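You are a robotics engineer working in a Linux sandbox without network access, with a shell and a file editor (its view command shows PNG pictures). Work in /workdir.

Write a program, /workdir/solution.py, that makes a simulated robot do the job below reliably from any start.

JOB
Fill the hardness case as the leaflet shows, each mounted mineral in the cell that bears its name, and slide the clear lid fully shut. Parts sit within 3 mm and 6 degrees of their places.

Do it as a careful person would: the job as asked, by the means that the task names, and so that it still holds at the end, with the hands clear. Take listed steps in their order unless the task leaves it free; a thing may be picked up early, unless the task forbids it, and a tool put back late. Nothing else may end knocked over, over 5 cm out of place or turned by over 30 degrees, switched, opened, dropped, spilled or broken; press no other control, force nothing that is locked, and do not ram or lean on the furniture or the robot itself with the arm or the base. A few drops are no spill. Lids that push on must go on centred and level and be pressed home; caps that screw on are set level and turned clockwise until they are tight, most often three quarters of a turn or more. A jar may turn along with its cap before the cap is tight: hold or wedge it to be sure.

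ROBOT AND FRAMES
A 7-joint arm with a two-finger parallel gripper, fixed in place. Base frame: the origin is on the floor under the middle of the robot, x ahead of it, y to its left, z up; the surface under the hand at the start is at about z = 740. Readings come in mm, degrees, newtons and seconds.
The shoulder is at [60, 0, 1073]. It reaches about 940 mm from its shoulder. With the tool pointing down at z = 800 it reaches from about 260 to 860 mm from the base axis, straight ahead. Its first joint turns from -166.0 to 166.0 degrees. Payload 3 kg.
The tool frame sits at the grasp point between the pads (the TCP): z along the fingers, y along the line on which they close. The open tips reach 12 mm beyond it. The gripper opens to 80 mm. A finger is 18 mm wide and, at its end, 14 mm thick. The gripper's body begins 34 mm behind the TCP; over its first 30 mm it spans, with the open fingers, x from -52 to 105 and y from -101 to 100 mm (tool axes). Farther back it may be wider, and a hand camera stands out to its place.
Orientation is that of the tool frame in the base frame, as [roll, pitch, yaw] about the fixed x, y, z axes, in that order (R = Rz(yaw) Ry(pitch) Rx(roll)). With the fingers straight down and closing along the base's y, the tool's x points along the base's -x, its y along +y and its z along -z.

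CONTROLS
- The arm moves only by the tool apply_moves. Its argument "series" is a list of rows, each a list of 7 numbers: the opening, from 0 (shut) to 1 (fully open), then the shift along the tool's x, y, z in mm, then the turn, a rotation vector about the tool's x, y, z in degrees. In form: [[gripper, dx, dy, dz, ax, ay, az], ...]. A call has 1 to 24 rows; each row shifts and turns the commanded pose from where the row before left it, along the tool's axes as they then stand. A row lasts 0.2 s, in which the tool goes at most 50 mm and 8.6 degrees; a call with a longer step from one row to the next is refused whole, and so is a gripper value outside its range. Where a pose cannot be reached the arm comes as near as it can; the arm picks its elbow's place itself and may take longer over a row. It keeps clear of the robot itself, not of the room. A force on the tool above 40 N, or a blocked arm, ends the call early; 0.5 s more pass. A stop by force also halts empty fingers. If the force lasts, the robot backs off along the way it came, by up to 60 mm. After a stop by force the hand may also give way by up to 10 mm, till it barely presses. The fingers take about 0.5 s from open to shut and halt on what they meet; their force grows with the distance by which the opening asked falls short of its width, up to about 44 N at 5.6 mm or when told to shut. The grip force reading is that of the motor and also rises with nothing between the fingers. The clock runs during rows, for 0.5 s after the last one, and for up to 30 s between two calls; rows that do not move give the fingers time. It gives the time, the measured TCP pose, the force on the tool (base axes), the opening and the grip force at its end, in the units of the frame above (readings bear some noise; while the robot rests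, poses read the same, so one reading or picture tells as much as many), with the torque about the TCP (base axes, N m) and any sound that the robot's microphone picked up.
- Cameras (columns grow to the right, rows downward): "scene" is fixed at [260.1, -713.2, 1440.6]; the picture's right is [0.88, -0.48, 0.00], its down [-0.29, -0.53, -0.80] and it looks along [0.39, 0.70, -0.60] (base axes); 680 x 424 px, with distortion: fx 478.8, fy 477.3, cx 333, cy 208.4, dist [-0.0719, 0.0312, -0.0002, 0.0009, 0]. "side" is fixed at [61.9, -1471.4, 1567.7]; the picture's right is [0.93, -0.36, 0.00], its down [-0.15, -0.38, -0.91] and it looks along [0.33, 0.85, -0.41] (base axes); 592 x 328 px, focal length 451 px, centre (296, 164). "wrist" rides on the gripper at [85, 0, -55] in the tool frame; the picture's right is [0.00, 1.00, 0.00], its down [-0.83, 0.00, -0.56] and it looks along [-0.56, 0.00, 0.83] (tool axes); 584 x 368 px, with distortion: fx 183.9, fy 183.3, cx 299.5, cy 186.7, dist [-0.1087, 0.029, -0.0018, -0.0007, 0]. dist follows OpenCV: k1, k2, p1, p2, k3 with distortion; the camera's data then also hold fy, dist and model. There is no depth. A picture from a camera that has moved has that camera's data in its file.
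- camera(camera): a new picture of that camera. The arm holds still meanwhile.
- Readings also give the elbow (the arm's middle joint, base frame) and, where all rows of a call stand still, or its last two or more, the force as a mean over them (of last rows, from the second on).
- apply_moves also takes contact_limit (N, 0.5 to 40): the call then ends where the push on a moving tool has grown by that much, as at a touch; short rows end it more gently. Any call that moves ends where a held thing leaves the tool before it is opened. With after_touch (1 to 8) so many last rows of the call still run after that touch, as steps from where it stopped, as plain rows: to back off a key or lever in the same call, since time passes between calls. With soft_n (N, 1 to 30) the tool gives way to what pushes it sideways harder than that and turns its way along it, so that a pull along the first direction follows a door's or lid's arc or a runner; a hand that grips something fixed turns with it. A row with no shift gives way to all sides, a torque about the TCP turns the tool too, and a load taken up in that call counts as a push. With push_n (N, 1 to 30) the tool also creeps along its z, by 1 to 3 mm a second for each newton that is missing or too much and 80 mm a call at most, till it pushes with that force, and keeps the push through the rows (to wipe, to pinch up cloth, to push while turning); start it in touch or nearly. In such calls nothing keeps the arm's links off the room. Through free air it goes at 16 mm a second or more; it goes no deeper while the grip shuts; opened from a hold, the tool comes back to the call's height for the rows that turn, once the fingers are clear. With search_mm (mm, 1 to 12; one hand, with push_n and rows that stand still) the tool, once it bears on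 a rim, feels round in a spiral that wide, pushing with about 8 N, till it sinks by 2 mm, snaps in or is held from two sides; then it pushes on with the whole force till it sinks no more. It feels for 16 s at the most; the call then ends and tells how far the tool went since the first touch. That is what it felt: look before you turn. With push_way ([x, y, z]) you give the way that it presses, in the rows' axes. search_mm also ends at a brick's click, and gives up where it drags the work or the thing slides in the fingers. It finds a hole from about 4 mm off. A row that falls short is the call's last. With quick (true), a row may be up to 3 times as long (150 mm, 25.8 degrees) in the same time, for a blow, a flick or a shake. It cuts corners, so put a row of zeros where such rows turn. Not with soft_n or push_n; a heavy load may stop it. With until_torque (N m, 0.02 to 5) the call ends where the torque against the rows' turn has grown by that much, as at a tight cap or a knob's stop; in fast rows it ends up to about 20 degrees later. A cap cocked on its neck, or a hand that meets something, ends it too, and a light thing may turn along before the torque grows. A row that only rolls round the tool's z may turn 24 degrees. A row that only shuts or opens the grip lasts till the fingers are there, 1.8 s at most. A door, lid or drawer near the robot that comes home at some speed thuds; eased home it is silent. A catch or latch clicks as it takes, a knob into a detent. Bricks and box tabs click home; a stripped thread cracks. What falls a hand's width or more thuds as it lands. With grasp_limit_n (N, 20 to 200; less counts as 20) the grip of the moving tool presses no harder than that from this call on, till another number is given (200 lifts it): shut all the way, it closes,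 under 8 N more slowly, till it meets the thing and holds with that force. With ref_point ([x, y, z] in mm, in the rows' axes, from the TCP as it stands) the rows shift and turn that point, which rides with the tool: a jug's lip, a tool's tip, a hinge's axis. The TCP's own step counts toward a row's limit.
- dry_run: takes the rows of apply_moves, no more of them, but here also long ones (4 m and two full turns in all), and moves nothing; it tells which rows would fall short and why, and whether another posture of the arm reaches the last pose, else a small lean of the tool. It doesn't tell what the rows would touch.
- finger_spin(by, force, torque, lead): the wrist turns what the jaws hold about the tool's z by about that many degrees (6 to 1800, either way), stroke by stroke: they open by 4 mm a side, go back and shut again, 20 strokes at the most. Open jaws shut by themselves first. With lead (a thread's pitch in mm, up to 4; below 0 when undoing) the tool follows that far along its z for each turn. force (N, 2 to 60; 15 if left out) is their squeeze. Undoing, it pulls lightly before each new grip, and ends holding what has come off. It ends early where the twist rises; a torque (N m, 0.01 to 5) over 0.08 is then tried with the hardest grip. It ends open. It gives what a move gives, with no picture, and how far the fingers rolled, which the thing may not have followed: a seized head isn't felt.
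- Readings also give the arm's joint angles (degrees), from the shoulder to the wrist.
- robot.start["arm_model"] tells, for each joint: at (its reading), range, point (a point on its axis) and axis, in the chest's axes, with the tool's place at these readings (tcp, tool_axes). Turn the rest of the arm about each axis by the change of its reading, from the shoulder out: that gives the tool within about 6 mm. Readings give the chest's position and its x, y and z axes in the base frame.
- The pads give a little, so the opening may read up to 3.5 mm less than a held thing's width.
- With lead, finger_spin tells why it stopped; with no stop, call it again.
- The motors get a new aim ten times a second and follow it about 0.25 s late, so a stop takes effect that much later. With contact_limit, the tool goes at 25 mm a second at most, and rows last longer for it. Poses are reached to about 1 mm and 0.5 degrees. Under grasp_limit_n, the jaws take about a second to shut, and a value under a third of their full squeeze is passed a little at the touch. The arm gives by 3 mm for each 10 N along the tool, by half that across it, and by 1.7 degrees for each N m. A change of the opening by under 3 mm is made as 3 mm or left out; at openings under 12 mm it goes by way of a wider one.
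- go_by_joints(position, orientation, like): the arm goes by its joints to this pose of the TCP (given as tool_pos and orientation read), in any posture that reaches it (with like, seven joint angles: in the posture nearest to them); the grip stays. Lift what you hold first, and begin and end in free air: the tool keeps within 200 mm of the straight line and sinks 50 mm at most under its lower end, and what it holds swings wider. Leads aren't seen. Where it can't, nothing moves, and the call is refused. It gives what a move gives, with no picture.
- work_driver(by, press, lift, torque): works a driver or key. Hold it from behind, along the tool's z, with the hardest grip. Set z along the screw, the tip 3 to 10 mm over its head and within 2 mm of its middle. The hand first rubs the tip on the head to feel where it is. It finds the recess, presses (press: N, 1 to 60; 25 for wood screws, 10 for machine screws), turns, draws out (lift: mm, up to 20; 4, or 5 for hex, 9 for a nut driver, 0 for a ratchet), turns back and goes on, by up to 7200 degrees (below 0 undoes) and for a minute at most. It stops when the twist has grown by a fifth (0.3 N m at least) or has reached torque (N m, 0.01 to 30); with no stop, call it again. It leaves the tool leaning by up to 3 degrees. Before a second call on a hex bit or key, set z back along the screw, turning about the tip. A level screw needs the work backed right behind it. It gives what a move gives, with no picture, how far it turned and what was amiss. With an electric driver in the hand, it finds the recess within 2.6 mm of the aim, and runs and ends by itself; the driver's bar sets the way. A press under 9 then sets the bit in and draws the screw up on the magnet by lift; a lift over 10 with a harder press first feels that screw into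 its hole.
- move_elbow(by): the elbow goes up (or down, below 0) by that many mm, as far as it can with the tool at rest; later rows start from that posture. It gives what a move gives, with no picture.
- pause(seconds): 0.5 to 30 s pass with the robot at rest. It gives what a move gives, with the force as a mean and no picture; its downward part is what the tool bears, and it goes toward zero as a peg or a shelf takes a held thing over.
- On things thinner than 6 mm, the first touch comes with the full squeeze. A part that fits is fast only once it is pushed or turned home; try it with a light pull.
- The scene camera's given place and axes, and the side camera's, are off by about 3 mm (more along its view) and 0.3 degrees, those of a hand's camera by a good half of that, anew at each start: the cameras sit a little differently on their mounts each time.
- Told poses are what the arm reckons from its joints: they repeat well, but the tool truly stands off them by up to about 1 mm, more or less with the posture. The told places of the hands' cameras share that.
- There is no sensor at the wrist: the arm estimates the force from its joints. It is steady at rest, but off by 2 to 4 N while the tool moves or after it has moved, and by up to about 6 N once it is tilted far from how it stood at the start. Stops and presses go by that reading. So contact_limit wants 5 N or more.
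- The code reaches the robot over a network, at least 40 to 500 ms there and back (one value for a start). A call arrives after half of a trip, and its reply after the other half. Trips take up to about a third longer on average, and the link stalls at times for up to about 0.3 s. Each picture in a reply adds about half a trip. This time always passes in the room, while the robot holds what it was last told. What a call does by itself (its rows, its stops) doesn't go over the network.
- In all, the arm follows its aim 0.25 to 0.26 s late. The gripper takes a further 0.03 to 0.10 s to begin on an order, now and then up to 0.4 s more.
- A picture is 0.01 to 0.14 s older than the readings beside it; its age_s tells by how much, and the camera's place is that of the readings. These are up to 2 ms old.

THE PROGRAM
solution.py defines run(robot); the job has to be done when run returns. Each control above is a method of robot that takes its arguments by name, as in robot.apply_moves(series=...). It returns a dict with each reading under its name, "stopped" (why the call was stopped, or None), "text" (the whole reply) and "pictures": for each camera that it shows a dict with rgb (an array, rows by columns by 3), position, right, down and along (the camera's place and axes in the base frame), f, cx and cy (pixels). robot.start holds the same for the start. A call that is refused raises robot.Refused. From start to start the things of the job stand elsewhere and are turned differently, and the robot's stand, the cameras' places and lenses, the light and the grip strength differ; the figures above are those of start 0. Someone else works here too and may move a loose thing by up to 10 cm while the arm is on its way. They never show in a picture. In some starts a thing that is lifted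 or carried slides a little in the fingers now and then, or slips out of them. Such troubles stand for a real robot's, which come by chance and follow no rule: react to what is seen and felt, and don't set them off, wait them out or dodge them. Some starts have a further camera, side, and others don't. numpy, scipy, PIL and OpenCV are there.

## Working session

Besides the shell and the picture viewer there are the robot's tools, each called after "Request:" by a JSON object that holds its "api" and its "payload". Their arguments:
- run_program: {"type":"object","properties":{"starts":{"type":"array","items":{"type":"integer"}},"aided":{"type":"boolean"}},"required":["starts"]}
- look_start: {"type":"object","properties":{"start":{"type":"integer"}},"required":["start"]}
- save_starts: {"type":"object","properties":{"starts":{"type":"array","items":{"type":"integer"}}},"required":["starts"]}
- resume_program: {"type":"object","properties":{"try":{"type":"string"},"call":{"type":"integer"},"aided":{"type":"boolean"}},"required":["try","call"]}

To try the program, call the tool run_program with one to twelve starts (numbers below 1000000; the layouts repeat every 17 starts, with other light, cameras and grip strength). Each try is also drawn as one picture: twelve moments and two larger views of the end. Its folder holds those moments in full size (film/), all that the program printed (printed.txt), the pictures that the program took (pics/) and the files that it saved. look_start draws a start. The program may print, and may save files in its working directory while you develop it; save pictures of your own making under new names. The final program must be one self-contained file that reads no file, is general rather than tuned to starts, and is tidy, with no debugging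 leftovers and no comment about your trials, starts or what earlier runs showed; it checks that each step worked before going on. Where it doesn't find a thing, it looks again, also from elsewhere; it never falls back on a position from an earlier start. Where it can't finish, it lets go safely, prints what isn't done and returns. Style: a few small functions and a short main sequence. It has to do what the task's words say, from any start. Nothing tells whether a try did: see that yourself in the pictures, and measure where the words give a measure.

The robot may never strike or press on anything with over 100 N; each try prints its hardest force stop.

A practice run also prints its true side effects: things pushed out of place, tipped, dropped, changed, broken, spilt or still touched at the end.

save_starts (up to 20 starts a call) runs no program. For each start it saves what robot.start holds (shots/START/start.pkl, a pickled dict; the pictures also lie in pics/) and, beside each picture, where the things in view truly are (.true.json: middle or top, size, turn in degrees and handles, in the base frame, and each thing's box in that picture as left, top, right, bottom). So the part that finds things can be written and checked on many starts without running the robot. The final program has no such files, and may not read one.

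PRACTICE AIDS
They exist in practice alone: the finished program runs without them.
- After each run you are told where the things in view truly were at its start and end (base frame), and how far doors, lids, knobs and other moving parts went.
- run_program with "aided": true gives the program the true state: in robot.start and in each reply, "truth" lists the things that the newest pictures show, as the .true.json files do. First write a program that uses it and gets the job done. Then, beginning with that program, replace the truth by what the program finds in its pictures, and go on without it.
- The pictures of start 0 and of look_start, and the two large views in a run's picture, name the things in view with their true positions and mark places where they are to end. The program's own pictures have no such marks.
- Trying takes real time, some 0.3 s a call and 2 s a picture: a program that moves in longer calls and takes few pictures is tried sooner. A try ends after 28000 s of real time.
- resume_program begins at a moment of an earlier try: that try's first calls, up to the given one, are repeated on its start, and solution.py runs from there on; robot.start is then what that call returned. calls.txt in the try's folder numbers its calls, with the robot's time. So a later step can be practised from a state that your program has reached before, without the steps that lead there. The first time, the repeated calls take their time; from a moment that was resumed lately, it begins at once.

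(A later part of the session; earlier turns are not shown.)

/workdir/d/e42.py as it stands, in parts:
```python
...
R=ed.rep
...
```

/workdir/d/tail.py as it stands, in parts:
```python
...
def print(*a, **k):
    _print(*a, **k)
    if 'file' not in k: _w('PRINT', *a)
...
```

```bash
cd /workdir && sed -n 800,1160p solution.py
```

```text
    held = max((inv(arm.pose) @ pose @ turn for turn in yaws(0, 270, 90)), key=lambda held: held[1, 1])
    arm.grip(0)
    check(arm.loaded, f'the fingers missed the {name}')
    by_sides = arm.holds(BLOCK_WIDTH) and held[1, 1] > .85
    if by_sides:
        held = frame(held[0, 3], 0, held[2, 3], pitch=np.degrees(np.arctan2(held[0, 2], held[2, 2])))
    del scene.loose[name]
    scene.carried, scene.held, scene.snags = name, held, 0
    arm.rise()
    return by_sides and not tumbled and tilt(held) < 4 and opening == BLOCK_OPENING


def carry(scene, hand):
    """Carries the mount to above a pose by way of the case's front, so that it passes over no filled cell."""
    x, y = (inv(scene.case) @ scene.arm.pose)[:2, 3]
    if abs(y) > 110:
        for aside in (175 * np.sign(y), 0) if x > -130 else (0,):
            scene.arm.travel(frame(*apply(scene.case, (-160, aside, 0)), *coordinates(hand)[3:]))
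    scene.arm.travel(hand)


def measure_held(scene, view):
    """Measures the carried mount's pose in the hand, where it may have slid."""
    check(scene.arm.holds(BLOCK_WIDTH), f'the {scene.carried} slipped out')
    pose, support = fit(HELD_MOUNT, view.hand @ scene.held, [view], (2, 1.5, 10, .3, 1, .3), scene.solids())
    if support > .4:
        scene.held = inv(view.hand) @ pose


def line_up(scene, target):
    """Brings the carried mount to a pose in the case's frame, by a picture of both; False if the case has gone."""
    arm = scene.arm
    for _ in range(3):
        arm.go(scene.case @ target @ inv(scene.held), 12)
        view = arm.picture()
        measure_held(scene, view)
        if not scene.track_case([view], boxes(view.hand @ scene.held, MOUNT_ROOM)):
            return False
        if apart(view.hand @ scene.held, scene.case @ target) < 2.5:
            return True
    return False


def place(scene):
    """Tips the carried mount into its cell, low edge first, and lets go once it has sunk to the floor."""
    arm, name = scene.arm, scene.carried
    x, y, z = CELLS[name]
    lean = LEANS[y]
    dip = 17 * abs(np.sin(np.radians(lean)))
    for dx, dy in ((0, 0), (0, 0), (.9, 0), (-.9, 0), (0, .9), (0, -.9), (.9, .9), (-.9, -.9), (.9, -.9), (-.9, .9)):
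        def target(height, aside=0.):
            return frame(x + dx, y + dy + aside * lean, z + dip + height, roll=lean)

        if arm.aim[2, 3] > TRAVEL - 5:
            carry(scene, scene.case @ target(0) @ inv(scene.held))
        if not (line_up(scene, target(TRAVEL - TABLE - 12 - z)) and line_up(scene, target(32))):
            scene.find_case()
            continue
        for height, aside in ((14, .08), (8, .08), (6 - dip, .08), (5.5 - dip, -.2), (-.5, -.17)):
            arm.aim, hand = arm.pose, scene.case @ target(height, aside) @ inv(scene.held)
            if not arm.move(hand, 6 if height > 10 else 2, contact_limit=6) and aside > 0:
                break
        check(arm.holds(BLOCK_WIDTH), f'the {name} slipped out')
        if (inv(scene.case) @ arm.pose @ scene.held)[2, 3] < z + dip + 1.5:
            scene.let_go(BLOCK_OPENING - 1)
            return
        arm.go(frame(z=12) @ arm.aim, 6)
    raise Setback(f'the {name} does not go into its cell')


def free_spots(scene):
    """Level places in easy reach, on the board or beside it, with room round them."""
    others = scene.solids()
    for x, y in itertools.product(range(-170, 91, 20), range(-90, 171, 20)):
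        beyond = max(abs(x) - 127, abs(y) - 122)
        spot = scene.board @ frame(x, y, 9 * (beyond < 0))
        room = clearance(apply(spot, [(0, 0, 12)]), others)
        if abs(beyond) > 32 and room > 32 and 440 < norm(spot[:2, 3]) < 740:
            yield max(0, 70 - room) + apart(spot, scene.arm.pose) / 20, spot


def set_aside(scene):
    """Puts the carried mount down on a free spot, as upright as the hand can hold it."""
    arm, name, held = scene.arm, scene.carried, scene.held
    opening, points, options = arm.reply['opening'] + 12, next(mount_skin()), []
    for cost, spot in sorted(free_spots(scene), key=lambda option: option[0])[:12]:
        for turn, pitch in itertools.product(range(-90, 181, 30), range(-44, 45, 4)):
            hand = frame(yaw=bearing(spot) + turn, pitch=pitch)
            mount = hand @ held
            hand[:3, 3] = spot[:3, 3] - (*mount[:2, 3], apply(mount, points)[:, 2].min())
            options.append((cost + 2 * tilt(mount) + abs(pitch) / 2 + abs(turn) / 15, hand, opening))
    hand, _, room = choose(options, scene.obstacles())
    check(room > -1, f'there is no room to put the {name} down')
    arm.travel(hand)
    if arm.move(frame(z=20) @ hand, 5, contact_limit=6):
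        arm.move(frame(z=-3) @ hand, 2, contact_limit=6)
    scene.last_seen[name] = mount = hand @ held
    if tilt(mount) < 10:
        scene.loose[name] = frame(*mount[:2, 3], apply(mount, points)[:, 2].min() + 10, heading(mount))
    scene.let_go(opening)


def fetch(scene, name):
    """Lifts a mount, or else the neighbour that wedges it in, and tells whether the mount is ready for its cell."""
    hand, opening, room = plan_grip(scene, name)
    gaps = [(apart(pose, scene.loose[name]), other) for other, pose in scene.poses(name).items()]
    gap, neighbour = min(gaps, default=(np.inf, None))
    if gap > 55 or room > 0 and scene.snags < 4:
        return pick(scene, name, hand, opening, room)
    scene.loose[neighbour], scene.snags = scene.poses()[neighbour], 0
    scene.seated.discard(neighbour)
    pick(scene, neighbour, *plan_grip(scene, neighbour))
    del scene.loose[name]
    return False


def put_in_cell(scene, name):
    """One try at seating a mount; what can't go straight in is set aside, as upright as may be, for the next try."""
    if scene.carried:
        set_aside(scene)
    ensure_case_in_reach(scene)
    if name not in scene.loose:
        scene.find_mount(name)
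    scene.last_seen[name] = scene.loose[name]
    if scene.in_cell(name, scene.loose[name]):
        del scene.loose[name]
    elif fetch(scene, name):
        place(scene)
    else:
        return False
    scene.last_seen[name] = scene.cell(name)
    views = [scene.look(scene.cell(name), turn, 70, 160) for turn in (0, 70)]
    check(scene.track_case(views) and scene.is_seated(name, views), f'the {name} is not seen to sit in its cell')
    scene.seated.add(name)
    return True


def review_cells(scene):
    """Looks over the whole case, and strikes off the mounts that aren't in their cells."""
    scene.find_case()
    views = [scene.look(scene.case, turn, 60, 180, 10) for turn in (-60, 0, 90)]
    check(scene.track_case(views), 'the case has moved')
    scene.seated = {name for name in ORDER if scene.is_seated(name, views)}
    return True


# ---------------------------------------------------------------- the lid

def fit_pane(knob, views, solids):
    """The pane round a knob, up to a quarter turn, or None."""
    for leans in ([(0, 0)], itertools.product((-12, 0, 12), repeat=2)):
        starts = [knob @ frame(z=9, pitch=pitch, roll=roll) @ frame(z=-9, yaw=yaw)
                  for pitch, roll in leans for yaw in range(0, 90, 9)]
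        lid, support = best(fit(PANE, start, views, (1, 1, 1, 7, 7, 6), solids, .03) for start in starts)
        if support > .25:
            return fit((np.vstack([PANE[0], KNOB[0]]), KNOB_BODY), lid, views, (2, 2, 2, 2, 2, 2), solids, .03)[0]
    return None


def orient_lid(scene, lid, views):
    """Turns the lid's frame so that x is the way it slides, which the bevels at its corners tell."""
    corners = list(itertools.product((-1, 1), repeat=2))
    for corner in sorted(corners, key=lambda corner: norm(apply(lid, (*np.multiply(corner, 100), 0))[:2])):
        evidence, weight = np.sum([bevel_evidence(view, lid, each) for view in views for each in corners], 0)
        if abs(evidence) > 4 * np.sqrt(weight):
            break
        inward = heading(lid) + np.degrees(np.arctan2(-corner[1], -corner[0])) - bearing(lid)
        views = views + [scene.look(lid, np.clip((inward + 135) % 360 - 135, -100, 190), 135, lid[2, 3] - TABLE + 135)]
    evidence, _ = np.sum([bevel_evidence(view, lid, each) for view in views for each in corners], 0)
    return lid if evidence > 0 else lid @ frame(yaw=90)


def in_slot(scene, lid):
    x, y, z = (inv(scene.case) @ lid)[:3, 3]
    return abs(x) < 5 and -190 < y < 5 and abs(z - LID_LEVEL + 2) < 5 and askew(inv(scene.case) @ lid) < 5


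def knob_places(scene):
    """Where the lid's knob may be: where it was last seen, then wherever a look round the case shows its like."""
    if 'lid' in scene.last_seen:
        yield scene.last_seen['lid']
    for x, y in ((-30, -320), (-80, -420), (0, -120), (0, 300)):
        place = scene.case @ frame(x, y)
        view = scene.look(place, 0, 110, 290, 15)
        found = scan(KNOB_TOP, [view], place, (200, 200), (4, 70), [frame()], scene.mounts(), 2, faint=.15)
        yield from (knob for knob, score in found if score > .3)


def find_lid(scene):
    solids = scene.mounts()
    for place in knob_places(scene):
        views = [scene.look(place, turn, 85, 205, 5) for turn in (-60, 0, 60)]
        knob, _ = scan(KNOB_TOP, views, place, (70, 70), (4, 74), [frame()], solids, faint=.15)[0]
        knob, support = fit(KNOB, knob, views, (8, 8, 10, .1, .1, .1), solids, .15)
        if support > .45:
            in_line = frame(*knob[:3, 3], heading(scene.case) + 90)
            if in_slot(scene, in_line):
                return in_line
            if (lid := fit_pane(knob, views, solids)) is not None:
                return orient_lid(scene, lid, views)
    raise Setback('the lid is not in sight')


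def take_lid(scene):
    """Finds the lid, takes a last look at its knob and grips it, with the camera facing the way the lid slides."""
    arm = scene.arm
    lid = scene.last_seen['lid'] = find_lid(scene)
    grips = [lid @ frame(z=KNOB_GRIP, yaw=turn) for turn in (0, 180)]
    hand = min(grips, key=lambda grip: abs(coordinates(grip)[3] - 80))
    ensure_reach(scene, 'lid', [hand], frame(*apply(lid, (0, 0, KNOB_GRIP + 3)), bearing(lid), -25), 44)
    arm.opening = 60
    arm.travel(raised(hand, hand[2, 3] + 50))
    knob, support = fit(KNOB, hand @ frame(z=-KNOB_GRIP), [arm.picture()], (4, 4, .3, .1, .1, .1), faint=.15)
    check(support > .45, 'the lid is not where it was')
    hand, arm.opening = knob @ frame(z=KNOB_GRIP), 44
    arrived = arm.move(hand, 5, contact_limit=8) or apart(arm.pose, hand) < 2
    check(arrived, 'the fingers met something on the way to the knob')
    held = inv(arm.pose) @ knob
    arm.grip(0)
    check(arm.holds(KNOB_WIDTH), 'the fingers missed the knob')
    scene.carried, scene.held = 'lid', frame(held[0, 3], 0, held[2, 3])


def knob_in_hand(view, guess):
    knob, support = fit(KNOB, view.hand @ guess, [view], (.5, .5, 10, .1, .1, .1), faint=.15)
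    check(support > .35, 'the knob is not seen between the fingers')
    return inv(view.hand) @ knob


def check_way(scene, view):
    """Checks that whatever shows of the case past the fingers is where it was; it is too little to steer by."""
    solids = scene.mounts() + boxes(view.hand @ scene.held, KNOB_BODY)
    _, support = fit(CASE, scene.case, [view], (2, 2, 1, .3, .3, .7), solids)
    check(support > .44 or not support, 'the case has moved')


def slide_lid(scene):
    """Takes the held lid stage by stage into the slot, allowing for any slide in the fingers, and presses it home."""
    arm, gripped = scene.arm, scene.held
    seen, lid = knob_in_hand(arm.picture(), gripped), arm.pose @ gripped
    start = (inv(scene.case) @ lid)[1, 3] if in_slot(scene, lid) else -np.inf
    for y, height in [stage for stage in LID_STAGES if stage[0] > start]:
        target = scene.case @ frame(0, y, LID_LEVEL + height, 90)
        for _ in range(3):
            if height > 20:
                arm.travel(target @ inv(scene.held))
            else:
                arrived = arm.move(target @ inv(scene.held), 5, contact_limit=7 if y < LID_GUIDED else 14)
                check(arrived, 'the lid is held up on its way into the slot')
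            check(arm.holds(KNOB_WIDTH), 'the lid slipped out')
            view = arm.picture()
            scene.held = frame(z=knob_in_hand(view, seen)[2, 3] - seen[2, 3]) @ gripped
            check_way(scene, view)
            if height > 20 or abs((view.hand @ scene.held - target)[2, 3]) < 1.5:
                break
    arm.move(scene.case @ frame(0, LID_SHUT + 3, LID_LEVEL + .2, 90) @ inv(scene.held), 5, contact_limit=14)


def lid_is_shut(scene):
    views = [scene.look(scene.case, turn, 70, 200, 5) for turn in (90, 0)]
    shut = scene.case @ frame(0, LID_SHUT, LID_LEVEL)
    if not scene.track_case(views, boxes(shut, KNOB_BODY)):
        return False
    knob, support = fit(KNOB, shut, views, (4, 4, 5, .1, .1, .1), faint=.15)
    off = (inv(scene.case) @ knob)[:3, 3] - (0, LID_SHUT, LID_LEVEL)
    return support > .4 and (abs(off) < (2.5, 1.5, 2.5)).all()


def shut_lid(scene):
    """One try at sliding the lid shut."""
    ensure_case_in_reach(scene)
    take_lid(scene)
    slide_lid(scene)
    scene.let_go(50)
    scene.last_seen['lid'] = scene.case
    check(lid_is_shut(scene), 'the lid is not fully shut')
    return True


# ---------------------------------------------------------------- the job

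def put_down(scene):
    """Takes a mount off the case, or the lid out of the slot's mouth, lowers it till it rests and lets go."""
    arm = scene.arm
    hand = inv(scene.case) @ arm.pose
    if scene.carried in CELLS:
        arm.travel(scene.case @ frame(-170, yaw=heading(hand)))
    elif LID_STAGES[0][0] < hand[1, 3] < LID_GUIDED:
        arm.move(scene.case @ frame(y=LID_STAGES[0][0] - hand[1, 3]) @ hand, 5, contact_limit=14)
    arm.move(frame(z=TABLE + 14 - arm.pose[2, 3]) @ arm.pose, 3, contact_limit=6)
    scene.let_go(arm.reply['opening'] + 16)


def recover(scene, name=None):
    """After a setback: forgets where the wanted mount was, frees the hand and looks for the case again."""
    arm = scene.arm
    scene.loose.pop(name, None)
    if scene.carried:
        scene.last_seen[scene.carried] = arm.pose
    if not arm.loaded:
        arm.draw_back()
        scene.carried, arm.opening = None, 80
    elif scene.carried not in CELLS:
        put_down(scene)
    scene.find_case()


def persist(scene, tries, step, *names):
    """Repeats a step until it tells of success."""
    upset, trouble = False, 'the tries are used up'
    for _ in range(tries):
        try:
            if upset:
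                recover(scene, *names)
            upset = False
            if step(scene, *names):
                return
        except Setback as setback:
            upset, trouble = True, str(setback)
            print(f'Setback: {trouble}')
    raise Setback(trouble)


def take_stock(scene):
    scene.calibrate()
    scene.find_leaflet()
    scene.find_board()
    scene.find_mounts()
    return True


def fill_case(scene):
    """Seats the mounts in order, until a look at the whole case finds them all in place."""
    for _ in range(3 * len(ORDER)):
        if scene.missing():
            persist(scene, 16, put_in_cell, scene.missing()[0])
        else:
            persist(scene, 4, review_cells)
            if not scene.missing():
                return
    raise Setback('not all the mounts stay in their cells')


def run(robot):
    scene = Scene(Arm(robot))
    try:
        persist(scene, 4, take_stock)
        fill_case(scene)
        persist(scene, 10, shut_lid)
        print('Done: all nine minerals sit in their cells and the lid is shut.')
    except (Setback, robot.Refused) as trouble:
        missing = ', '.join(scene.missing()) or 'none'
        print(f'Not done: {trouble}. Minerals not in their cells: {missing}. The lid is not shut.')
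        with contextlib.suppress(Setback, robot.Refused):
            if scene.arm.loaded:
                put_down(scene)
            scene.arm.rise()
```

Request:
{"api": "run_program", "payload": {"starts": [100,101,102,103,104,105,106,107,108,109,110,111], "aided": false}}

```text
start 100: the program ran to its end; ended at 774 s after 470 calls; force stops 0; side effects: none; picture: runs/028_start100/film.png
truly, at the start (base frame, mm): hardness case middle [669.0, 14.0, 771.0], turned -87.0 degrees; mounted talc middle [763.0, 279.0, 768.0], turned 56.0 degrees; mounted gypsum middle [595.0, 264.0, 766.0], turned 16.0 degrees; mounted calcite middle [592.0, 322.0, 765.0], turned -175.0 degrees; mounted fluorite middle [762.0, 339.0, 766.0], turned 67.0 degrees; mounted apatite middle [537.0, 431.0, 758.0], turned -91.0 degrees; mounted orthoclase middle [620.0, 199.0, 766.0], turned -68.0 degrees; mounted quartz middle [808.0, 433.0, 757.0], turned 15.0 degrees; mounted topaz middle [697.0, 436.0, 759.0], turned -77.0 degrees; mounted corundum middle [722.0, 195.0, 766.0], turned -40.0 degrees; sliding lid middle [632.0, -354.0, 768.0], turned -124.0 degrees; mineral board middle [680.0, 280.0, 746.0], turned -90.0 degrees
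truly, at the end (base frame, mm): hardness case middle [610.0, 17.0, 771.0], turned -87.0 degrees; mounted talc middle [665.0, 77.0, 769.0], turned 3.0 degrees; mounted gypsum middle [668.0, 20.0, 767.0], turned -177.0 degrees; mounted calcite middle [671.0, -37.0, 766.0], turned 93.0 degrees; mounted fluorite middle [607.0, 75.0, 767.0], turned 3.0 degrees; mounted apatite middle [610.0, 17.0, 768.0], turned 93.0 degrees; mounted orthoclase middle [613.0, -40.0, 767.0], turned -87.0 degrees; mounted quartz middle [549.0, 72.0, 767.0], turned 93.0 degrees; mounted topaz middle [552.0, 14.0, 769.0], turned -177.0 degrees; mounted corundum middle [555.0, -43.0, 768.0], turned -87.0 degrees; sliding lid middle [610.0, 13.0, 805.0], turned -87.0 degrees; mineral board middle [680.0, 280.0, 746.0], turned -90.0 degrees; lid board middle [678.0, -268.0, 748.0], turned -87.0 degrees; hardness case leaflet middle [955.0, 73.0, 873.0], turned -97.0 degrees
Setback: stopped in row 4: the held thing left the tool; the commanded pose is now the measured one
Setback: stopped in row 10: the held thing left the tool; the commanded pose is now the measured one
Setback: stopped in row 5: the held thing left the tool; the commanded pose is now the measured one
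Setback: stopped in row 9: the held thing left the tool; the commanded pose is now the measured one
Setback: stopped in row 3: the held thing left the tool; the commanded pose is now the measured one
Setback: stopped in row 5: the held thing left the tool; the commanded pose is now the measured one
Done: all nine minerals sit in their cells and the lid is shut.

start 101: the program ran to its end; ended at 493 s after 336 calls; force stops 0; side effects: none; picture: runs/028_start101/film.png
truly, at the start (base frame, mm): hardness case middle [660.0, -29.0, 771.0], turned -92.0 degrees; mounted talc middle [605.0, 143.0, 768.0], turned -141.0 degrees; mounted gypsum middle [665.0, 381.0, 757.0], turned -5.0 degrees; mounted calcite middle [536.0, 305.0, 765.0], turned 74.0 degrees; mounted fluorite middle [555.0, 218.0, 766.0], turned -65.0 degrees; mounted apatite middle [722.0, 288.0, 767.0], turned 96.0 degrees; mounted orthoclase middle [537.0, 158.0, 766.0], turned 30.0 degrees; mounted quartz middle [719.0, 176.0, 766.0], turned -78.0 degrees; mounted topaz middle [571.0, 378.0, 759.0], turned 100.0 degrees; mounted corundum middle [612.0, 300.0, 766.0], turned -34.0 degrees; sliding lid middle [588.0, -387.0, 768.0], turned -6.0 degrees
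truly, at the end (base frame, mm): hardness case middle [660.0, -29.0, 771.0], turned -92.0 degrees; mounted talc middle [719.0, 27.0, 769.0], turned 179.0 degrees; mounted gypsum middle [718.0, -31.0, 767.0], turned -90.0 degrees; mounted calcite middle [716.0, -89.0, 766.0], turned -2.0 degrees; mounted fluorite middle [661.0, 29.0, 767.0], turned -91.0 degrees; mounted apatite middle [660.0, -29.0, 768.0], turned -2.0 degrees; mounted orthoclase middle [659.0, -86.0, 767.0], turned -92.0 degrees; mounted quartz middle [603.0, 31.0, 767.0], turned 179.0 degrees; mounted topaz middle [602.0, -28.0, 769.0], turned -2.0 degrees; mounted corundum middle [600.0, -85.0, 768.0], turned -91.0 degrees; sliding lid middle [660.0, -33.0, 805.0], turned 88.0 degrees; hardness case leaflet middle [914.0, -81.0, 873.0], turned -85.0 degrees; mineral board middle [630.0, 230.0, 746.0], turned -90.0 degrees; lid board middle [630.0, -300.0, 748.0], turned -90.0 degrees
Setback: stopped in row 5: the held thing left the tool; the commanded pose is now the measured one
Done: all nine minerals sit in their cells and the lid is shut.

start 102: the program ran to its end; ended at 659 s after 424 calls; force stops 0; side effects: none; picture: runs/028_start102/film.png
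truly, at the start (base frame, mm): hardness case middle [680.0, -22.0, 771.0], turned -91.0 degrees; mounted talc middle [680.0, 154.0, 768.0], turned -86.0 degrees; mounted gypsum middle [758.0, 306.0, 766.0], turned -97.0 degrees; mounted calcite middle [538.0, 377.0, 756.0], turned 171.0 degrees; mounted fluorite middle [779.0, 183.0, 766.0], turned -10.0 degrees; mounted apatite middle [674.0, 296.0, 767.0], turned -179.0 degrees; mounted orthoclase middle [586.0, 220.0, 766.0], turned 2.0 degrees; mounted quartz middle [615.0, 318.0, 766.0], turned -166.0 degrees; mounted topaz middle [669.0, 389.0, 759.0], turned 60.0 degrees; mounted corundum middle [670.0, 203.0, 766.0], turned 83.0 degrees; sliding lid middle [653.0, -316.0, 769.0], turned 9.0 degrees; mineral board middle [680.0, 230.0, 746.0], turned -90.0 degrees
truly, at the end (base frame, mm): hardness case middle [680.0, -22.0, 771.0], turned -91.0 degrees; mounted talc middle [740.0, 35.0, 769.0], turned 179.0 degrees; mounted gypsum middle [738.0, -23.0, 767.0], turned 179.0 degrees; mounted calcite middle [737.0, -80.0, 766.0], turned 89.0 degrees; mounted fluorite middle [681.0, 36.0, 767.0], turned -91.0 degrees; mounted apatite middle [680.0, -21.0, 768.0], turned 179.0 degrees; mounted orthoclase middle [679.0, -79.0, 767.0], turned -91.0 degrees; mounted quartz middle [623.0, 37.0, 767.0], turned 89.0 degrees; mounted topaz middle [622.0, -20.0, 769.0], turned 0.0 degrees; mounted corundum middle [622.0, -78.0, 768.0], turned -91.0 degrees; sliding lid middle [680.0, -26.0, 805.0], turned 89.0 degrees; hardness case leaflet middle [955.0, -29.0, 873.0], turned -85.0 degrees; mineral board middle [680.0, 230.0, 746.0], turned -90.0 degrees; lid board middle [645.0, -287.0, 748.0], turned -89.0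 degrees
Setback: stopped in row 5: the held thing left the tool; the commanded pose is now the measured one
Setback: stopped in row 4: the held thing left the tool; the commanded pose is now the measured one
Setback: stopped in row 7: the held thing left the tool; the commanded pose is now the measured one
Setback: stopped in row 7: the held thing left the tool; the commanded pose is now the measured one
Done: all nine minerals sit in their cells and the lid is shut.

start 103: the program ran to its end; ended at 600 s after 356 calls; force stops 0; side effects: none; picture: runs/028_start103/film.png
truly, at the start (base frame, mm): hardness case middle [562.0, 19.0, 771.0], turned -95.0 degrees; mounted talc middle [772.0, 431.0, 759.0], turned 119.0 degrees; mounted gypsum middle [541.0, 427.0, 757.0], turned 83.0 degrees; mounted calcite middle [574.0, 281.0, 765.0], turned -145.0 degrees; mounted fluorite middle [708.0, 204.0, 766.0], turned -81.0 degrees; mounted apatite middle [724.0, 369.0, 767.0], turned -105.0 degrees; mounted orthoclase middle [598.0, 195.0, 766.0], turned 85.0 degrees; mounted quartz middle [732.0, 295.0, 766.0], turned -79.0 degrees; mounted topaz middle [534.0, 368.0, 768.0], turned -67.0 degrees; mounted corundum middle [656.0, 224.0, 766.0], turned -92.0 degrees; sliding lid middle [502.0, -333.0, 769.0], turned 14.0 degrees
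truly, at the end (base frame, mm): hardness case middle [562.0, 19.0, 771.0], turned -95.0 degrees; mounted talc middle [625.0, 71.0, 769.0], turned -5.0 degrees; mounted gypsum middle [620.0, 13.0, 767.0], turned -5.0 degrees; mounted calcite middle [615.0, -43.0, 766.0], turned 175.0 degrees; mounted fluorite middle [568.0, 76.0, 767.0], turned -95.0 degrees; mounted apatite middle [563.0, 19.0, 768.0], turned 175.0 degrees; mounted orthoclase middle [557.0, -38.0, 767.0], turned -6.0 degrees; mounted quartz middle [510.0, 82.0, 767.0], turned 175.0 degrees; mounted topaz middle [505.0, 24.0, 769.0], turned 175.0 degrees; mounted corundum middle [500.0, -32.0, 768.0], turned 175.0 degrees; sliding lid middle [562.0, 15.0, 805.0], turned 85.0 degrees; mineral board middle [630.0, 280.0, 746.0], turned -90.0 degrees; lid board middle [594.0, -297.0, 748.0], turned -87.0 degrees; hardness case leaflet middle [909.0, 148.0, 873.0], turned -86.0 degrees
Setback: stopped in row 6: the held thing left the tool; the commanded pose is now the measured one
Done: all nine minerals sit in their cells and the lid is shut.

start 104: the program ran to its end; ended at 544 s after 394 calls; force stops 0; side effects: none; picture: runs/028_start104/film.png
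truly, at the start (base frame, mm): hardness case middle [751.0, -28.0, 771.0], turned -88.0 degrees; mounted talc middle [730.0, 154.0, 768.0], turned -86.0 degrees; mounted gypsum middle [825.0, 304.0, 766.0], turned -97.0 degrees; mounted calcite middle [652.0, 230.0, 765.0], turned -88.0 degrees; mounted fluorite middle [726.0, 284.0, 766.0], turned -63.0 degrees; mounted apatite middle [827.0, 381.0, 758.0], turned -122.0 degrees; mounted orthoclase middle [652.0, 154.0, 766.0], turned -84.0 degrees; mounted quartz middle [808.0, 184.0, 766.0], turned -108.0 degrees; mounted topaz middle [710.0, 226.0, 768.0], turned 6.0 degrees; mounted corundum middle [675.0, 385.0, 757.0], turned 93.0 degrees; sliding lid middle [713.0, -408.0, 767.0], turned 10.0 degrees
truly, at the end (base frame, mm): hardness case middle [751.0, -28.0, 771.0], turned -88.0 degrees; mounted talc middle [807.0, 32.0, 769.0], turned -178.0 degrees; mounted gypsum middle [809.0, -27.0, 767.0], turned -88.0 degrees; mounted calcite middle [811.0, -83.0, 766.0], turned -88.0 degrees; mounted fluorite middle [750.0, 30.0, 767.0], turned -88.0 degrees; mounted apatite middle [751.0, -28.0, 768.0], turned -178.0 degrees; mounted orthoclase middle [753.0, -86.0, 767.0], turned -179.0 degrees; mounted quartz middle [692.0, 28.0, 767.0], turned -178.0 degrees; mounted topaz middle [694.0, -30.0, 769.0], turned -88.0 degrees; mounted corundum middle [695.0, -87.0, 768.0], turned 2.0 degrees; sliding lid middle [751.0, -32.0, 805.0], turned 92.0 degrees; hardness case leaflet middle [1031.0, -44.0, 873.0], turned -89.0 degrees; mineral board middle [730.0, 230.0, 746.0], turned -90.0 degrees; lid board middle [717.0, -312.0, 748.0], turned -103.0 degrees
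Done: all nine minerals sit in their cells and the lid is shut.

start 105: the program ran to its end; ended at 498 s after 328 calls; force stops 0; side effects: none; picture: runs/028_start105/film.png
truly, at the start (base frame, mm): hardness case middle [629.0, 17.0, 771.0], turned -90.0 degrees; mounted talc middle [658.0, 315.0, 768.0], turned 89.0 degrees; mounted gypsum middle [591.0, 439.0, 757.0], turned 33.0 degrees; mounted calcite middle [576.0, 317.0, 765.0], turned -75.0 degrees; mounted fluorite middle [708.0, 204.0, 766.0], turned -81.0 degrees; mounted apatite middle [715.0, 359.0, 767.0], turned 153.0 degrees; mounted orthoclase middle [552.0, 204.0, 766.0], turned -84.0 degrees; mounted quartz middle [767.0, 437.0, 757.0], turned 54.0 degrees; mounted topaz middle [492.0, 428.0, 759.0], turned -46.0 degrees; mounted corundum middle [523.0, 262.0, 766.0], turned -179.0 degrees; sliding lid middle [551.0, -285.0, 769.0], turned 109.0 degrees; mineral board middle [630.0, 280.0, 746.0], turned -90.0 degrees
truly, at the end (base frame, mm): hardness case middle [629.0, 17.0, 771.0], turned -90.0 degrees; mounted talc middle [687.0, 75.0, 769.0], turned 0.0 degrees; mounted gypsum middle [687.0, 17.0, 767.0], turned -90.0 degrees; mounted calcite middle [688.0, -40.0, 766.0], turned -180.0 degrees; mounted fluorite middle [629.0, 75.0, 767.0], turned -180.0 degrees; mounted apatite middle [629.0, 17.0, 768.0], turned 90.0 degrees; mounted orthoclase middle [630.0, -40.0, 767.0], turned -180.0 degrees; mounted quartz middle [571.0, 74.0, 767.0], turned 0.0 degrees; mounted topaz middle [572.0, 16.0, 769.0], turned -180.0 degrees; mounted corundum middle [572.0, -40.0, 768.0], turned 90.0 degrees; sliding lid middle [629.0, 13.0, 805.0], turned 90.0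 degrees; hardness case leaflet middle [894.0, 14.0, 873.0], turned -92.0 degrees; mineral board middle [630.0, 280.0, 746.0], turned -90.0 degrees; lid board middle [607.0, -267.0, 748.0], turned -95.0 degrees
Done: all nine minerals sit in their cells and the lid is shut.

start 106: the program ran to its end; ended at 521 s after 327 calls; force stops 0; side effects: none; picture: runs/028_start106/film.png
truly, at the start (base frame, mm): hardness case middle [614.0, 6.0, 771.0], turned -89.0 degrees; mounted talc middle [640.0, 438.0, 759.0], turned -72.0 degrees; mounted gypsum middle [763.0, 430.0, 757.0], turned -87.0 degrees; mounted calcite middle [579.0, 434.0, 756.0], turned 178.0 degrees; mounted fluorite middle [647.0, 192.0, 766.0], turned -90.0 degrees; mounted apatite middle [542.0, 368.0, 767.0], turned -160.0 degrees; mounted orthoclase middle [562.0, 224.0, 766.0], turned -17.0 degrees; mounted quartz middle [653.0, 339.0, 766.0], turned -35.0 degrees; mounted topaz middle [562.0, 296.0, 768.0], turned -115.0 degrees; mounted corundum middle [729.0, 357.0, 766.0], turned -166.0 degrees; sliding lid middle [581.0, -334.0, 769.0], turned 33.0 degrees; lid board middle [624.0, -271.0, 748.0], turned -96.0 degrees
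truly, at the end (base frame, mm): hardness case middle [613.0, 7.0, 771.0], turned -89.0 degrees; mounted talc middle [671.0, 65.0, 769.0], turned -179.0 degrees; mounted gypsum middle [672.0, 7.0, 767.0], turned -89.0 degrees; mounted calcite middle [672.0, -51.0, 766.0], turned 92.0 degrees; mounted fluorite middle [613.0, 64.0, 767.0], turned -179.0 degrees; mounted apatite middle [613.0, 7.0, 768.0], turned 91.0 degrees; mounted orthoclase middle [615.0, -51.0, 767.0], turned -89.0 degrees; mounted quartz middle [554.0, 63.0, 767.0], turned -89.0 degrees; mounted topaz middle [556.0, 5.0, 769.0], turned -179.0 degrees; mounted corundum middle [557.0, -51.0, 768.0], turned -179.0 degrees; sliding lid middle [613.0, 3.0, 805.0], turned 91.0 degrees; hardness case leaflet middle [874.0, 131.0, 873.0], turned -90.0 degrees; mineral board middle [630.0, 280.0, 746.0], turned -90.0 degrees; lid board middle [624.0, -271.0, 748.0], turned -96.0 degrees
Done: all nine minerals sit in their cells and the lid is shut.

start 107: the program ran to its end; ended at 606 s after 370 calls; force stops 0; side effects: none; picture: runs/028_start107/film.png
truly, at the start (base frame, mm): hardness case middle [667.0, -37.0, 771.0], turned -91.0 degrees; mounted talc middle [674.0, 319.0, 768.0], turned -33.0 degrees; mounted gypsum middle [734.0, 388.0, 757.0], turned 66.0 degrees; mounted calcite middle [578.0, 251.0, 765.0], turned 79.0 degrees; mounted fluorite middle [764.0, 173.0, 766.0], turned -108.0 degrees; mounted apatite middle [568.0, 378.0, 758.0], turned -114.0 degrees; mounted orthoclase middle [606.0, 144.0, 766.0], turned 31.0 degrees; mounted quartz middle [741.0, 250.0, 766.0], turned -4.0 degrees; mounted topaz middle [583.0, 306.0, 768.0], turned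 21.0 degrees; mounted corundum middle [700.0, 145.0, 766.0], turned 155.0 degrees; sliding lid middle [662.0, -378.0, 769.0], turned 153.0 degrees; mineral board middle [680.0, 230.0, 746.0], turned -90.0 degrees
truly, at the end (base frame, mm): hardness case middle [667.0, -37.0, 771.0], turned -91.0 degrees; mounted talc middle [727.0, 20.0, 769.0], turned -91.0 degrees; mounted gypsum middle [725.0, -38.0, 767.0], turned -1.0 degrees; mounted calcite middle [724.0, -95.0, 766.0], turned -1.0 degrees; mounted fluorite middle [669.0, 21.0, 767.0], turned 179.0 degrees; mounted apatite middle [668.0, -37.0, 768.0], turned 179.0 degrees; mounted orthoclase middle [666.0, -94.0, 767.0], turned -1.0 degrees; mounted quartz middle [611.0, 22.0, 767.0], turned -91.0 degrees; mounted topaz middle [609.0, -36.0, 769.0], turned -91.0 degrees; mounted corundum middle [608.0, -93.0, 768.0], turned 89.0 degrees; sliding lid middle [667.0, -41.0, 805.0], turned 89.0 degrees; hardness case leaflet middle [963.0, -61.0, 873.0], turned -84.0 degrees; mineral board middle [680.0, 230.0, 746.0], turned -90.0 degrees; lid board middle [678.0, -322.0, 748.0], turned -99.0 degrees
Setback: the quartz is not where it was
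Done: all nine minerals sit in their cells and the lid is shut.

start 108: the program ran to its end; ended at 588 s after 368 calls; force stops 0; side effects: none; picture: runs/028_start108/film.png
truly, at the start (base frame, mm): hardness case middle [709.0, 19.0, 771.0], turned -94.0 degrees; mounted talc middle [592.0, 228.0, 768.0], turned -160.0 degrees; mounted gypsum middle [733.0, 280.0, 766.0], turned -11.0 degrees; mounted calcite middle [638.0, 347.0, 765.0], turned 95.0 degrees; mounted fluorite middle [758.0, 204.0, 766.0], turned -81.0 degrees; mounted apatite middle [697.0, 338.0, 767.0], turned 74.0 degrees; mounted orthoclase middle [766.0, 343.0, 766.0], turned -117.0 degrees; mounted quartz middle [701.0, 436.0, 757.0], turned -92.0 degrees; mounted topaz middle [580.0, 374.0, 768.0], turned 42.0 degrees; mounted corundum middle [596.0, 433.0, 757.0], turned -98.0 degrees; sliding lid middle [565.0, -309.0, 769.0], turned 125.0 degrees
truly, at the end (base frame, mm): hardness case middle [710.0, 19.0, 771.0], turned -94.0 degrees; mounted talc middle [772.0, 72.0, 769.0], turned 86.0 degrees; mounted gypsum middle [768.0, 14.0, 767.0], turned -95.0 degrees; mounted calcite middle [763.0, -43.0, 766.0], turned -3.0 degrees; mounted fluorite middle [714.0, 76.0, 767.0], turned 175.0 degrees; mounted apatite middle [709.0, 19.0, 768.0], turned -4.0 degrees; mounted orthoclase middle [705.0, -38.0, 767.0], turned 176.0 degrees; mounted quartz middle [657.0, 81.0, 767.0], turned 175.0 degrees; mounted topaz middle [652.0, 24.0, 769.0], turned -5.0 degrees; mounted corundum middle [648.0, -33.0, 768.0], turned 176.0 degrees; sliding lid middle [709.0, 15.0, 805.0], turned 86.0 degrees; hardness case leaflet middle [957.0, -81.0, 873.0], turned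 -88.0 degrees; mineral board middle [680.0, 280.0, 746.0], turned -90.0 degrees; lid board middle [652.0, -292.0, 748.0], turned -95.0 degrees
Setback: stopped in row 6: the held thing left the tool; the commanded pose is now the measured one
Setback: the apatite slipped out
Done: all nine minerals sit in their cells and the lid is shut.

start 109: the program ran to its end; ended at 525 s after 356 calls; force stops 0; side effects: none; picture: runs/028_start109/film.png
truly, at the start (base frame, mm): hardness case middle [559.0, -80.0, 771.0], turned -84.0 degrees; mounted talc middle [631.0, 94.0, 768.0], turned 37.0 degrees; mounted gypsum middle [696.0, 266.0, 766.0], turned -179.0 degrees; mounted calcite middle [566.0, 166.0, 765.0], turned -88.0 degrees; mounted fluorite middle [749.0, 170.0, 766.0], turned -83.0 degrees; mounted apatite middle [494.0, 333.0, 758.0], turned 71.0 degrees; mounted orthoclase middle [566.0, 90.0, 766.0], turned -84.0 degrees; mounted quartz middle [487.0, 151.0, 757.0], turned -128.0 degrees; mounted topaz middle [637.0, 171.0, 768.0], turned -173.0 degrees; mounted corundum middle [608.0, 337.0, 757.0], turned 94.0 degrees; sliding lid middle [695.0, -448.0, 769.0], turned -165.0 degrees; mineral board middle [644.0, 167.0, 746.0], turned -90.0 degrees
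truly, at the end (base frame, mm): hardness case middle [560.0, -80.0, 771.0], turned -84.0 degrees; mounted talc middle [611.0, -16.0, 769.0], turned 6.0 degrees; mounted gypsum middle [618.0, -74.0, 767.0], turned 96.0 degrees; mounted calcite middle [624.0, -130.0, 766.0], turned -174.0 degrees; mounted fluorite middle [554.0, -23.0, 767.0], turned -174.0 degrees; mounted apatite middle [560.0, -80.0, 768.0], turned 6.0 degrees; mounted orthoclase middle [567.0, -137.0, 767.0], turned -174.0 degrees; mounted quartz middle [496.0, -29.0, 767.0], turned -174.0 degrees; mounted topaz middle [502.0, -86.0, 769.0], turned 96.0 degrees; mounted corundum middle [509.0, -143.0, 768.0], turned 6.0 degrees; sliding lid middle [561.0, -84.0, 805.0], turned -84.0 degrees; mineral board middle [644.0, 167.0, 746.0], turned -90.0 degrees; lid board middle [624.0, -389.0, 748.0], turned -78.0 degrees; hardness case leaflet middle [919.0, -72.0, 873.0], turned -89.0 degrees
Done: all nine minerals sit in their cells and the lid is shut.

start 110: the program ran to its end; ended at 482 s after 307 calls; force stops 0; side effects: none; picture: runs/028_start110/film.png
truly, at the start (base frame, mm): hardness case middle [648.0, -80.0, 771.0], turned -92.0 degrees; mounted talc middle [701.0, 92.0, 768.0], turned -142.0 degrees; mounted gypsum middle [656.0, 335.0, 757.0], turned 11.0 degrees; mounted calcite middle [552.0, 180.0, 765.0], turned -88.0 degrees; mounted fluorite middle [684.0, 233.0, 766.0], turned -159.0 degrees; mounted apatite middle [766.0, 328.0, 758.0], turned 109.0 degrees; mounted orthoclase middle [530.0, 102.0, 766.0], turned 99.0 degrees; mounted quartz middle [711.0, 338.0, 757.0], turned -179.0 degrees; mounted topaz middle [508.0, 336.0, 759.0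], turned -85.0 degrees; mounted corundum middle [558.0, 236.0, 766.0], turned 157.0 degrees; sliding lid middle [572.0, -406.0, 769.0], turned -156.0 degrees; lid board middle [625.0, -372.0, 748.0], turned -90.0 degrees
truly, at the end (base frame, mm): hardness case middle [648.0, -80.0, 771.0], turned -92.0 degrees; mounted talc middle [708.0, -24.0, 769.0], turned 178.0 degrees; mounted gypsum middle [707.0, -82.0, 767.0], turned -92.0 degrees; mounted calcite middle [704.0, -139.0, 766.0], turned 178.0 degrees; mounted fluorite middle [650.0, -22.0, 767.0], turned 178.0 degrees; mounted apatite middle [649.0, -80.0, 768.0], turned 88.0 degrees; mounted orthoclase middle [647.0, -137.0, 767.0], turned -2.0 degrees; mounted quartz middle [592.0, -20.0, 767.0], turned 88.0 degrees; mounted topaz middle [591.0, -78.0, 769.0], turned 178.0 degrees; mounted corundum middle [588.0, -135.0, 768.0], turned 88.0 degrees; sliding lid middle [648.0, -84.0, 805.0], turned -92.0 degrees; hardness case leaflet middle [923.0, -137.0, 873.0], turned -90.0 degrees; mineral board middle [630.0, 180.0, 746.0], turned -90.0 degrees; lid board middle [625.0, -372.0, 748.0], turned -90.0 degrees
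Done: all nine minerals sit in their cells and the lid is shut.

start 111: the program ran to its end; ended at 520 s after 329 calls; force stops 0; side effects: none; picture: runs/028_start111/film.png
truly, at the start (base frame, mm): hardness case middle [661.0, 15.0, 771.0], turned -86.0 degrees; mounted talc middle [554.0, 437.0, 759.0], turned -63.0 degrees; mounted gypsum middle [695.0, 432.0, 757.0], turned -162.0 degrees; mounted calcite middle [602.0, 280.0, 765.0], turned -88.0 degrees; mounted fluorite middle [758.0, 204.0, 766.0], turned -81.0 degrees; mounted apatite middle [657.0, 375.0, 767.0], turned 99.0 degrees; mounted orthoclase middle [602.0, 204.0, 766.0], turned -84.0 degrees; mounted quartz middle [777.0, 336.0, 766.0], turned 153.0 degrees; mounted topaz middle [581.0, 365.0, 768.0], turned 53.0 degrees; mounted corundum middle [677.0, 311.0, 766.0], turned -7.0 degrees; sliding lid middle [643.0, -304.0, 769.0], turned 138.0 degrees; mineral board middle [680.0, 280.0, 746.0], turned -90.0 degrees
truly, at the end (base frame, mm): hardness case middle [661.0, 15.0, 771.0], turned -86.0 degrees; mounted talc middle [715.0, 77.0, 769.0], turned -176.0 degrees; mounted gypsum middle [720.0, 18.0, 767.0], turned 94.0 degrees; mounted calcite middle [724.0, -39.0, 766.0], turned -176.0 degrees; mounted fluorite middle [657.0, 72.0, 767.0], turned -176.0 degrees; mounted apatite middle [662.0, 14.0, 768.0], turned 4.0 degrees; mounted orthoclase middle [665.0, -43.0, 767.0], turned -176.0 degrees; mounted quartz middle [600.0, 68.0, 767.0], turned 94.0 degrees; mounted topaz middle [604.0, 11.0, 769.0], turned 4.0 degrees; mounted corundum middle [607.0, -47.0, 768.0], turned -86.0 degrees; sliding lid middle [662.0, 11.0, 805.0], turned 94.0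 degrees; mineral board middle [680.0, 280.0, 746.0], turned -90.0 degrees; lid board middle [693.0, -250.0, 748.0], turned -92.0 degrees; hardness case leaflet middle [978.0, 43.0, 873.0], turned -88.0 degrees
Done: all nine minerals sit in their cells and the lid is shut.
```

```bash
cd /workdir && ls runs/028_start100 && cat > d/end028.py <<'EOF'
import numpy as np
names='talc gypsum calcite fluorite apatite orthoclase quartz topaz corundum'.split()
CELLS={n:(58*(1-i//3),58*(1-i%3)) for i,n in enumerate(names)}
Z=dict(zip(names,(769,767,766,767,768,767,767,769,768)))
E={
100:[(610,17,771,-87),(665,77,769,3),(668,20,767,-177),(671,-37,766,93),(607,75,767,3),(610,17,768,93),(613,-40,767,-87),(549,72,767,93),(552,14,769,-177),(555,-43,768,-87),(610,13,805,-87)],
101:[(660,-29,771,-92),(719,27,769,179),(718,-31,767,-90),(716,-89,766,-2),(661,29,767,-91),(660,-29,768,-2),(659,-86,767,-92),(603,31,767,179),(602,-28,769,-2),(600,-85,768,-91),(660,-33,805,88)],
102:[(680,-22,771,-91),(740,35,769,179),(738,-23,767,179),(737,-80,766,89),(681,36,767,-91),(680,-21,768,179),(679,-79,767,-91),(623,37,767,89),(622,-20,769,0),(622,-78,768,-91),(680,-26,805,89)],
103:[(562,19,771,-95),(625,71,769,-5),(620,13,767,-5),(615,-43,766,175),(568,76,767,-95),(563,19,768,175),(557,-38,767,-6),(510,82,767,175),(505,24,769,175),(500,-32,768,175),(562,15,805,85)],
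104:[(751,-28,771,-88),(807,32,769,-178),(809,-27,767,-88),(811,-83,766,-88),(750,30,767,-88),(751,-28,768,-178),(753,-86,767,-179),(692,28,767,-178),(694,-30,769,-88),(695,-87,768,2),(751,-32,805,92)],
105:[(629,17,771,-90),(687,75,769,0),(687,17,767,-90),(688,-40,766,-180),(629,75,767,-180),(629,17,768,90),(630,-40,767,-180),(571,74,767,0),(572,16,769,-180),(572,-40,768,90),(629,13,805,90)],
106:[(613,7,771,-89),(671,65,769,-179),(672,7,767,-89),(672,-51,766,92),(613,64,767,-179),(613,7,768,91),(615,-51,767,-89),(554,63,767,-89),(556,5,769,-179),(557,-51,768,-179),(613,3,805,91)],
107:[(667,-37,771,-91),(727,20,769,-91),(725,-38,767,-1),(724,-95,766,-1),(669,21,767,179),(668,-37,768,179),(666,-94,767,-1),(611,22,767,-91),(609,-36,769,-91),(608,-93,768,89),(667,-41,805,89)],
108:[(710,19,771,-94),(772,72,769,86),(768,14,767,-95),(763,-43,766,-3),(714,76,767,175),(709,19,768,-4),(705,-38,767,176),(657,81,767,175),(652,24,769,-5),(648,-33,768,176),(709,15,805,86)],
109:[(560,-80,771,-84),(611,-16,769,6),(618,-74,767,96),(624,-130,766,-174),(554,-23,767,-174),(560,-80,768,6),(567,-137,767,-174),(496,-29,767,-174),(502,-86,769,96),(509,-143,768,6),(561,-84,805,-84)],
110:[(648,-80,771,-92),(708,-24,769,178),(707,-82,767,-92),(704,-139,766,178),(650,-22,767,178),(649,-80,768,88),(647,-137,767,-2),(592,-20,767,88),(591,-78,769,178),(588,-135,768,88),(648,-84,805,-92)],
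111:[(661,15,771,-86),(715,77,769,-176),(720,18,767,94),(724,-39,766,-176),(657,72,767,-176),(662,14,768,4),(665,-43,767,-176),(600,68,767,94),(604,11,769,4),(607,-47,768,-86),(662,11,805,94)],
}
for s,v in E.items():
    c=v[0]; a=np.radians(c[3]+90); R=np.array([[np.cos(a),np.sin(a)],[-np.sin(a),np.cos(a)]])
    offs=[np.linalg.norm(np.r_[R@(np.array(p[:2])-c[:2])-CELLS[n],p[2]-Z[n]]) for n,p in zip(names,v[1:10])]
    yaws=[abs((p[3]-c[3]+45)%90-45) for p in v[1:10]]
    lid=R@(np.array(v[10][:2])-c[:2])
    print(s,'worst offset %.1f mm'%max(offs),'worst turn',max(yaws),'lid',lid.round(1),v[10][2],'lid turn',(v[10][3]-c[3]+90)%180-90)
EOF
python3 d/end028.py; cmp solution.py d/main.py && echo same
```

```text
calls.txt
film
film.png
pics
printed.txt
solution.py
100 worst offset 1.0 mm worst turn 0 lid [-0.2 -4. ] 805 lid turn 0
101 worst offset 1.4 mm worst turn 2 lid [ 0.1 -4. ] 805 lid turn 0
102 worst offset 1.4 mm worst turn 1 lid [ 0.1 -4. ] 805 lid turn 0
103 worst offset 1.9 mm worst turn 1 lid [ 0.3 -4. ] 805 lid turn 0
104 worst offset 1.0 mm worst turn 1 lid [-0.1 -4. ] 805 lid turn 0
105 worst offset 1.4 mm worst turn 0 lid [ 0. -4.] 805 lid turn 0
106 worst offset 1.4 mm worst turn 1 lid [-0.1 -4. ] 805 lid turn 0
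107 worst offset 1.0 mm worst turn 0 lid [ 0.1 -4. ] 805 lid turn 0
108 worst offset 1.8 mm worst turn 1 lid [-0.7 -4.1] 805 lid turn 0
109 worst offset 1.6 mm worst turn 0 lid [ 0.6 -4.1] 805 lid turn 0
110 worst offset 1.4 mm worst turn 0 lid [ 0.1 -4. ] 805 lid turn 0
111 worst offset 1.5 mm worst turn 0 lid [ 0.7 -4.1] 805 lid turn 0
same
```

View /workdir/runs/028_start100/film.png

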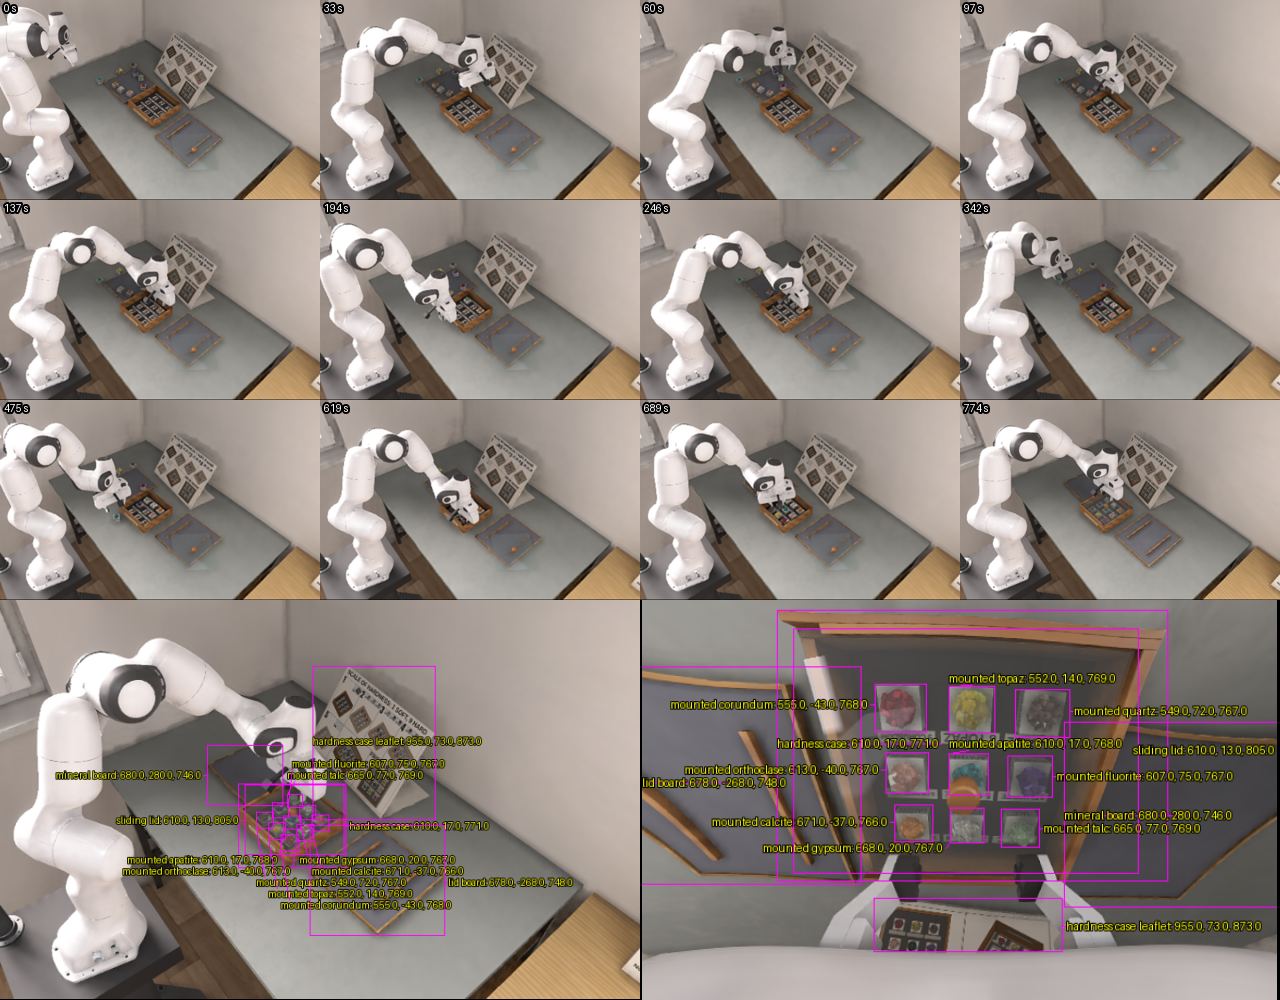

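```bash
cd /workdir && head -30 runs/028_start100/calls.txt | cut -c1-220; echo; for s in $(seq 100 111); do echo "$s: left=$(grep -c 'left the tool' runs/028_start$s/printed.txt) slipped=$(grep -c 'slipped out' runs/028_start$s/printed.txt) other=$(grep Setback runs/028_start$s/printed.txt | grep -v 'left the tool' | grep -vc 'slipped out')"; done; cmp runs/028_start100/solution.py solution.py && echo identical; grep -nE "open\(|pickle|truth|imwrite|\.save|import os|start[0-9]" solution.py; python3 -m pyflakes solution.py 2>/dev/null
```

```text
1 3.1 s apply_moves
2 3.3 s camera
3 5.9 s apply_moves
4 6.1 s camera
5 8.6 s apply_moves
6 8.8 s camera
7 11.8 s apply_moves
8 12.1 s camera
9 14.7 s apply_moves
10 14.9 s camera
11 17.8 s apply_moves
12 18.0 s camera
13 19.6 s apply_moves
14 19.8 s camera
15 22.9 s apply_moves
16 23.1 s camera
17 28.1 s apply_moves
18 28.3 s camera
19 33.3 s apply_moves
20 33.6 s camera
21 35.8 s apply_moves
22 36.1 s camera
23 38.9 s apply_moves
24 39.1 s camera
25 42.6 s apply_moves
26 42.8 s camera
27 45.6 s apply_moves
28 45.8 s camera
29 49.1 s apply_moves
30 49.3 s camera

100: left=6 slipped=0 other=0
101: left=1 slipped=0 other=0
102: left=4 slipped=0 other=0
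103: left=1 slipped=0 other=0
104: left=0 slipped=0 other=0
105: left=0 slipped=0 other=0
106: left=0 slipped=0 other=0
107: left=0 slipped=0 other=1
108: left=1 slipped=1 other=0
109: left=0 slipped=0 other=0
110: left=0 slipped=0 other=0
111: left=0 slipped=0 other=0
identical
```

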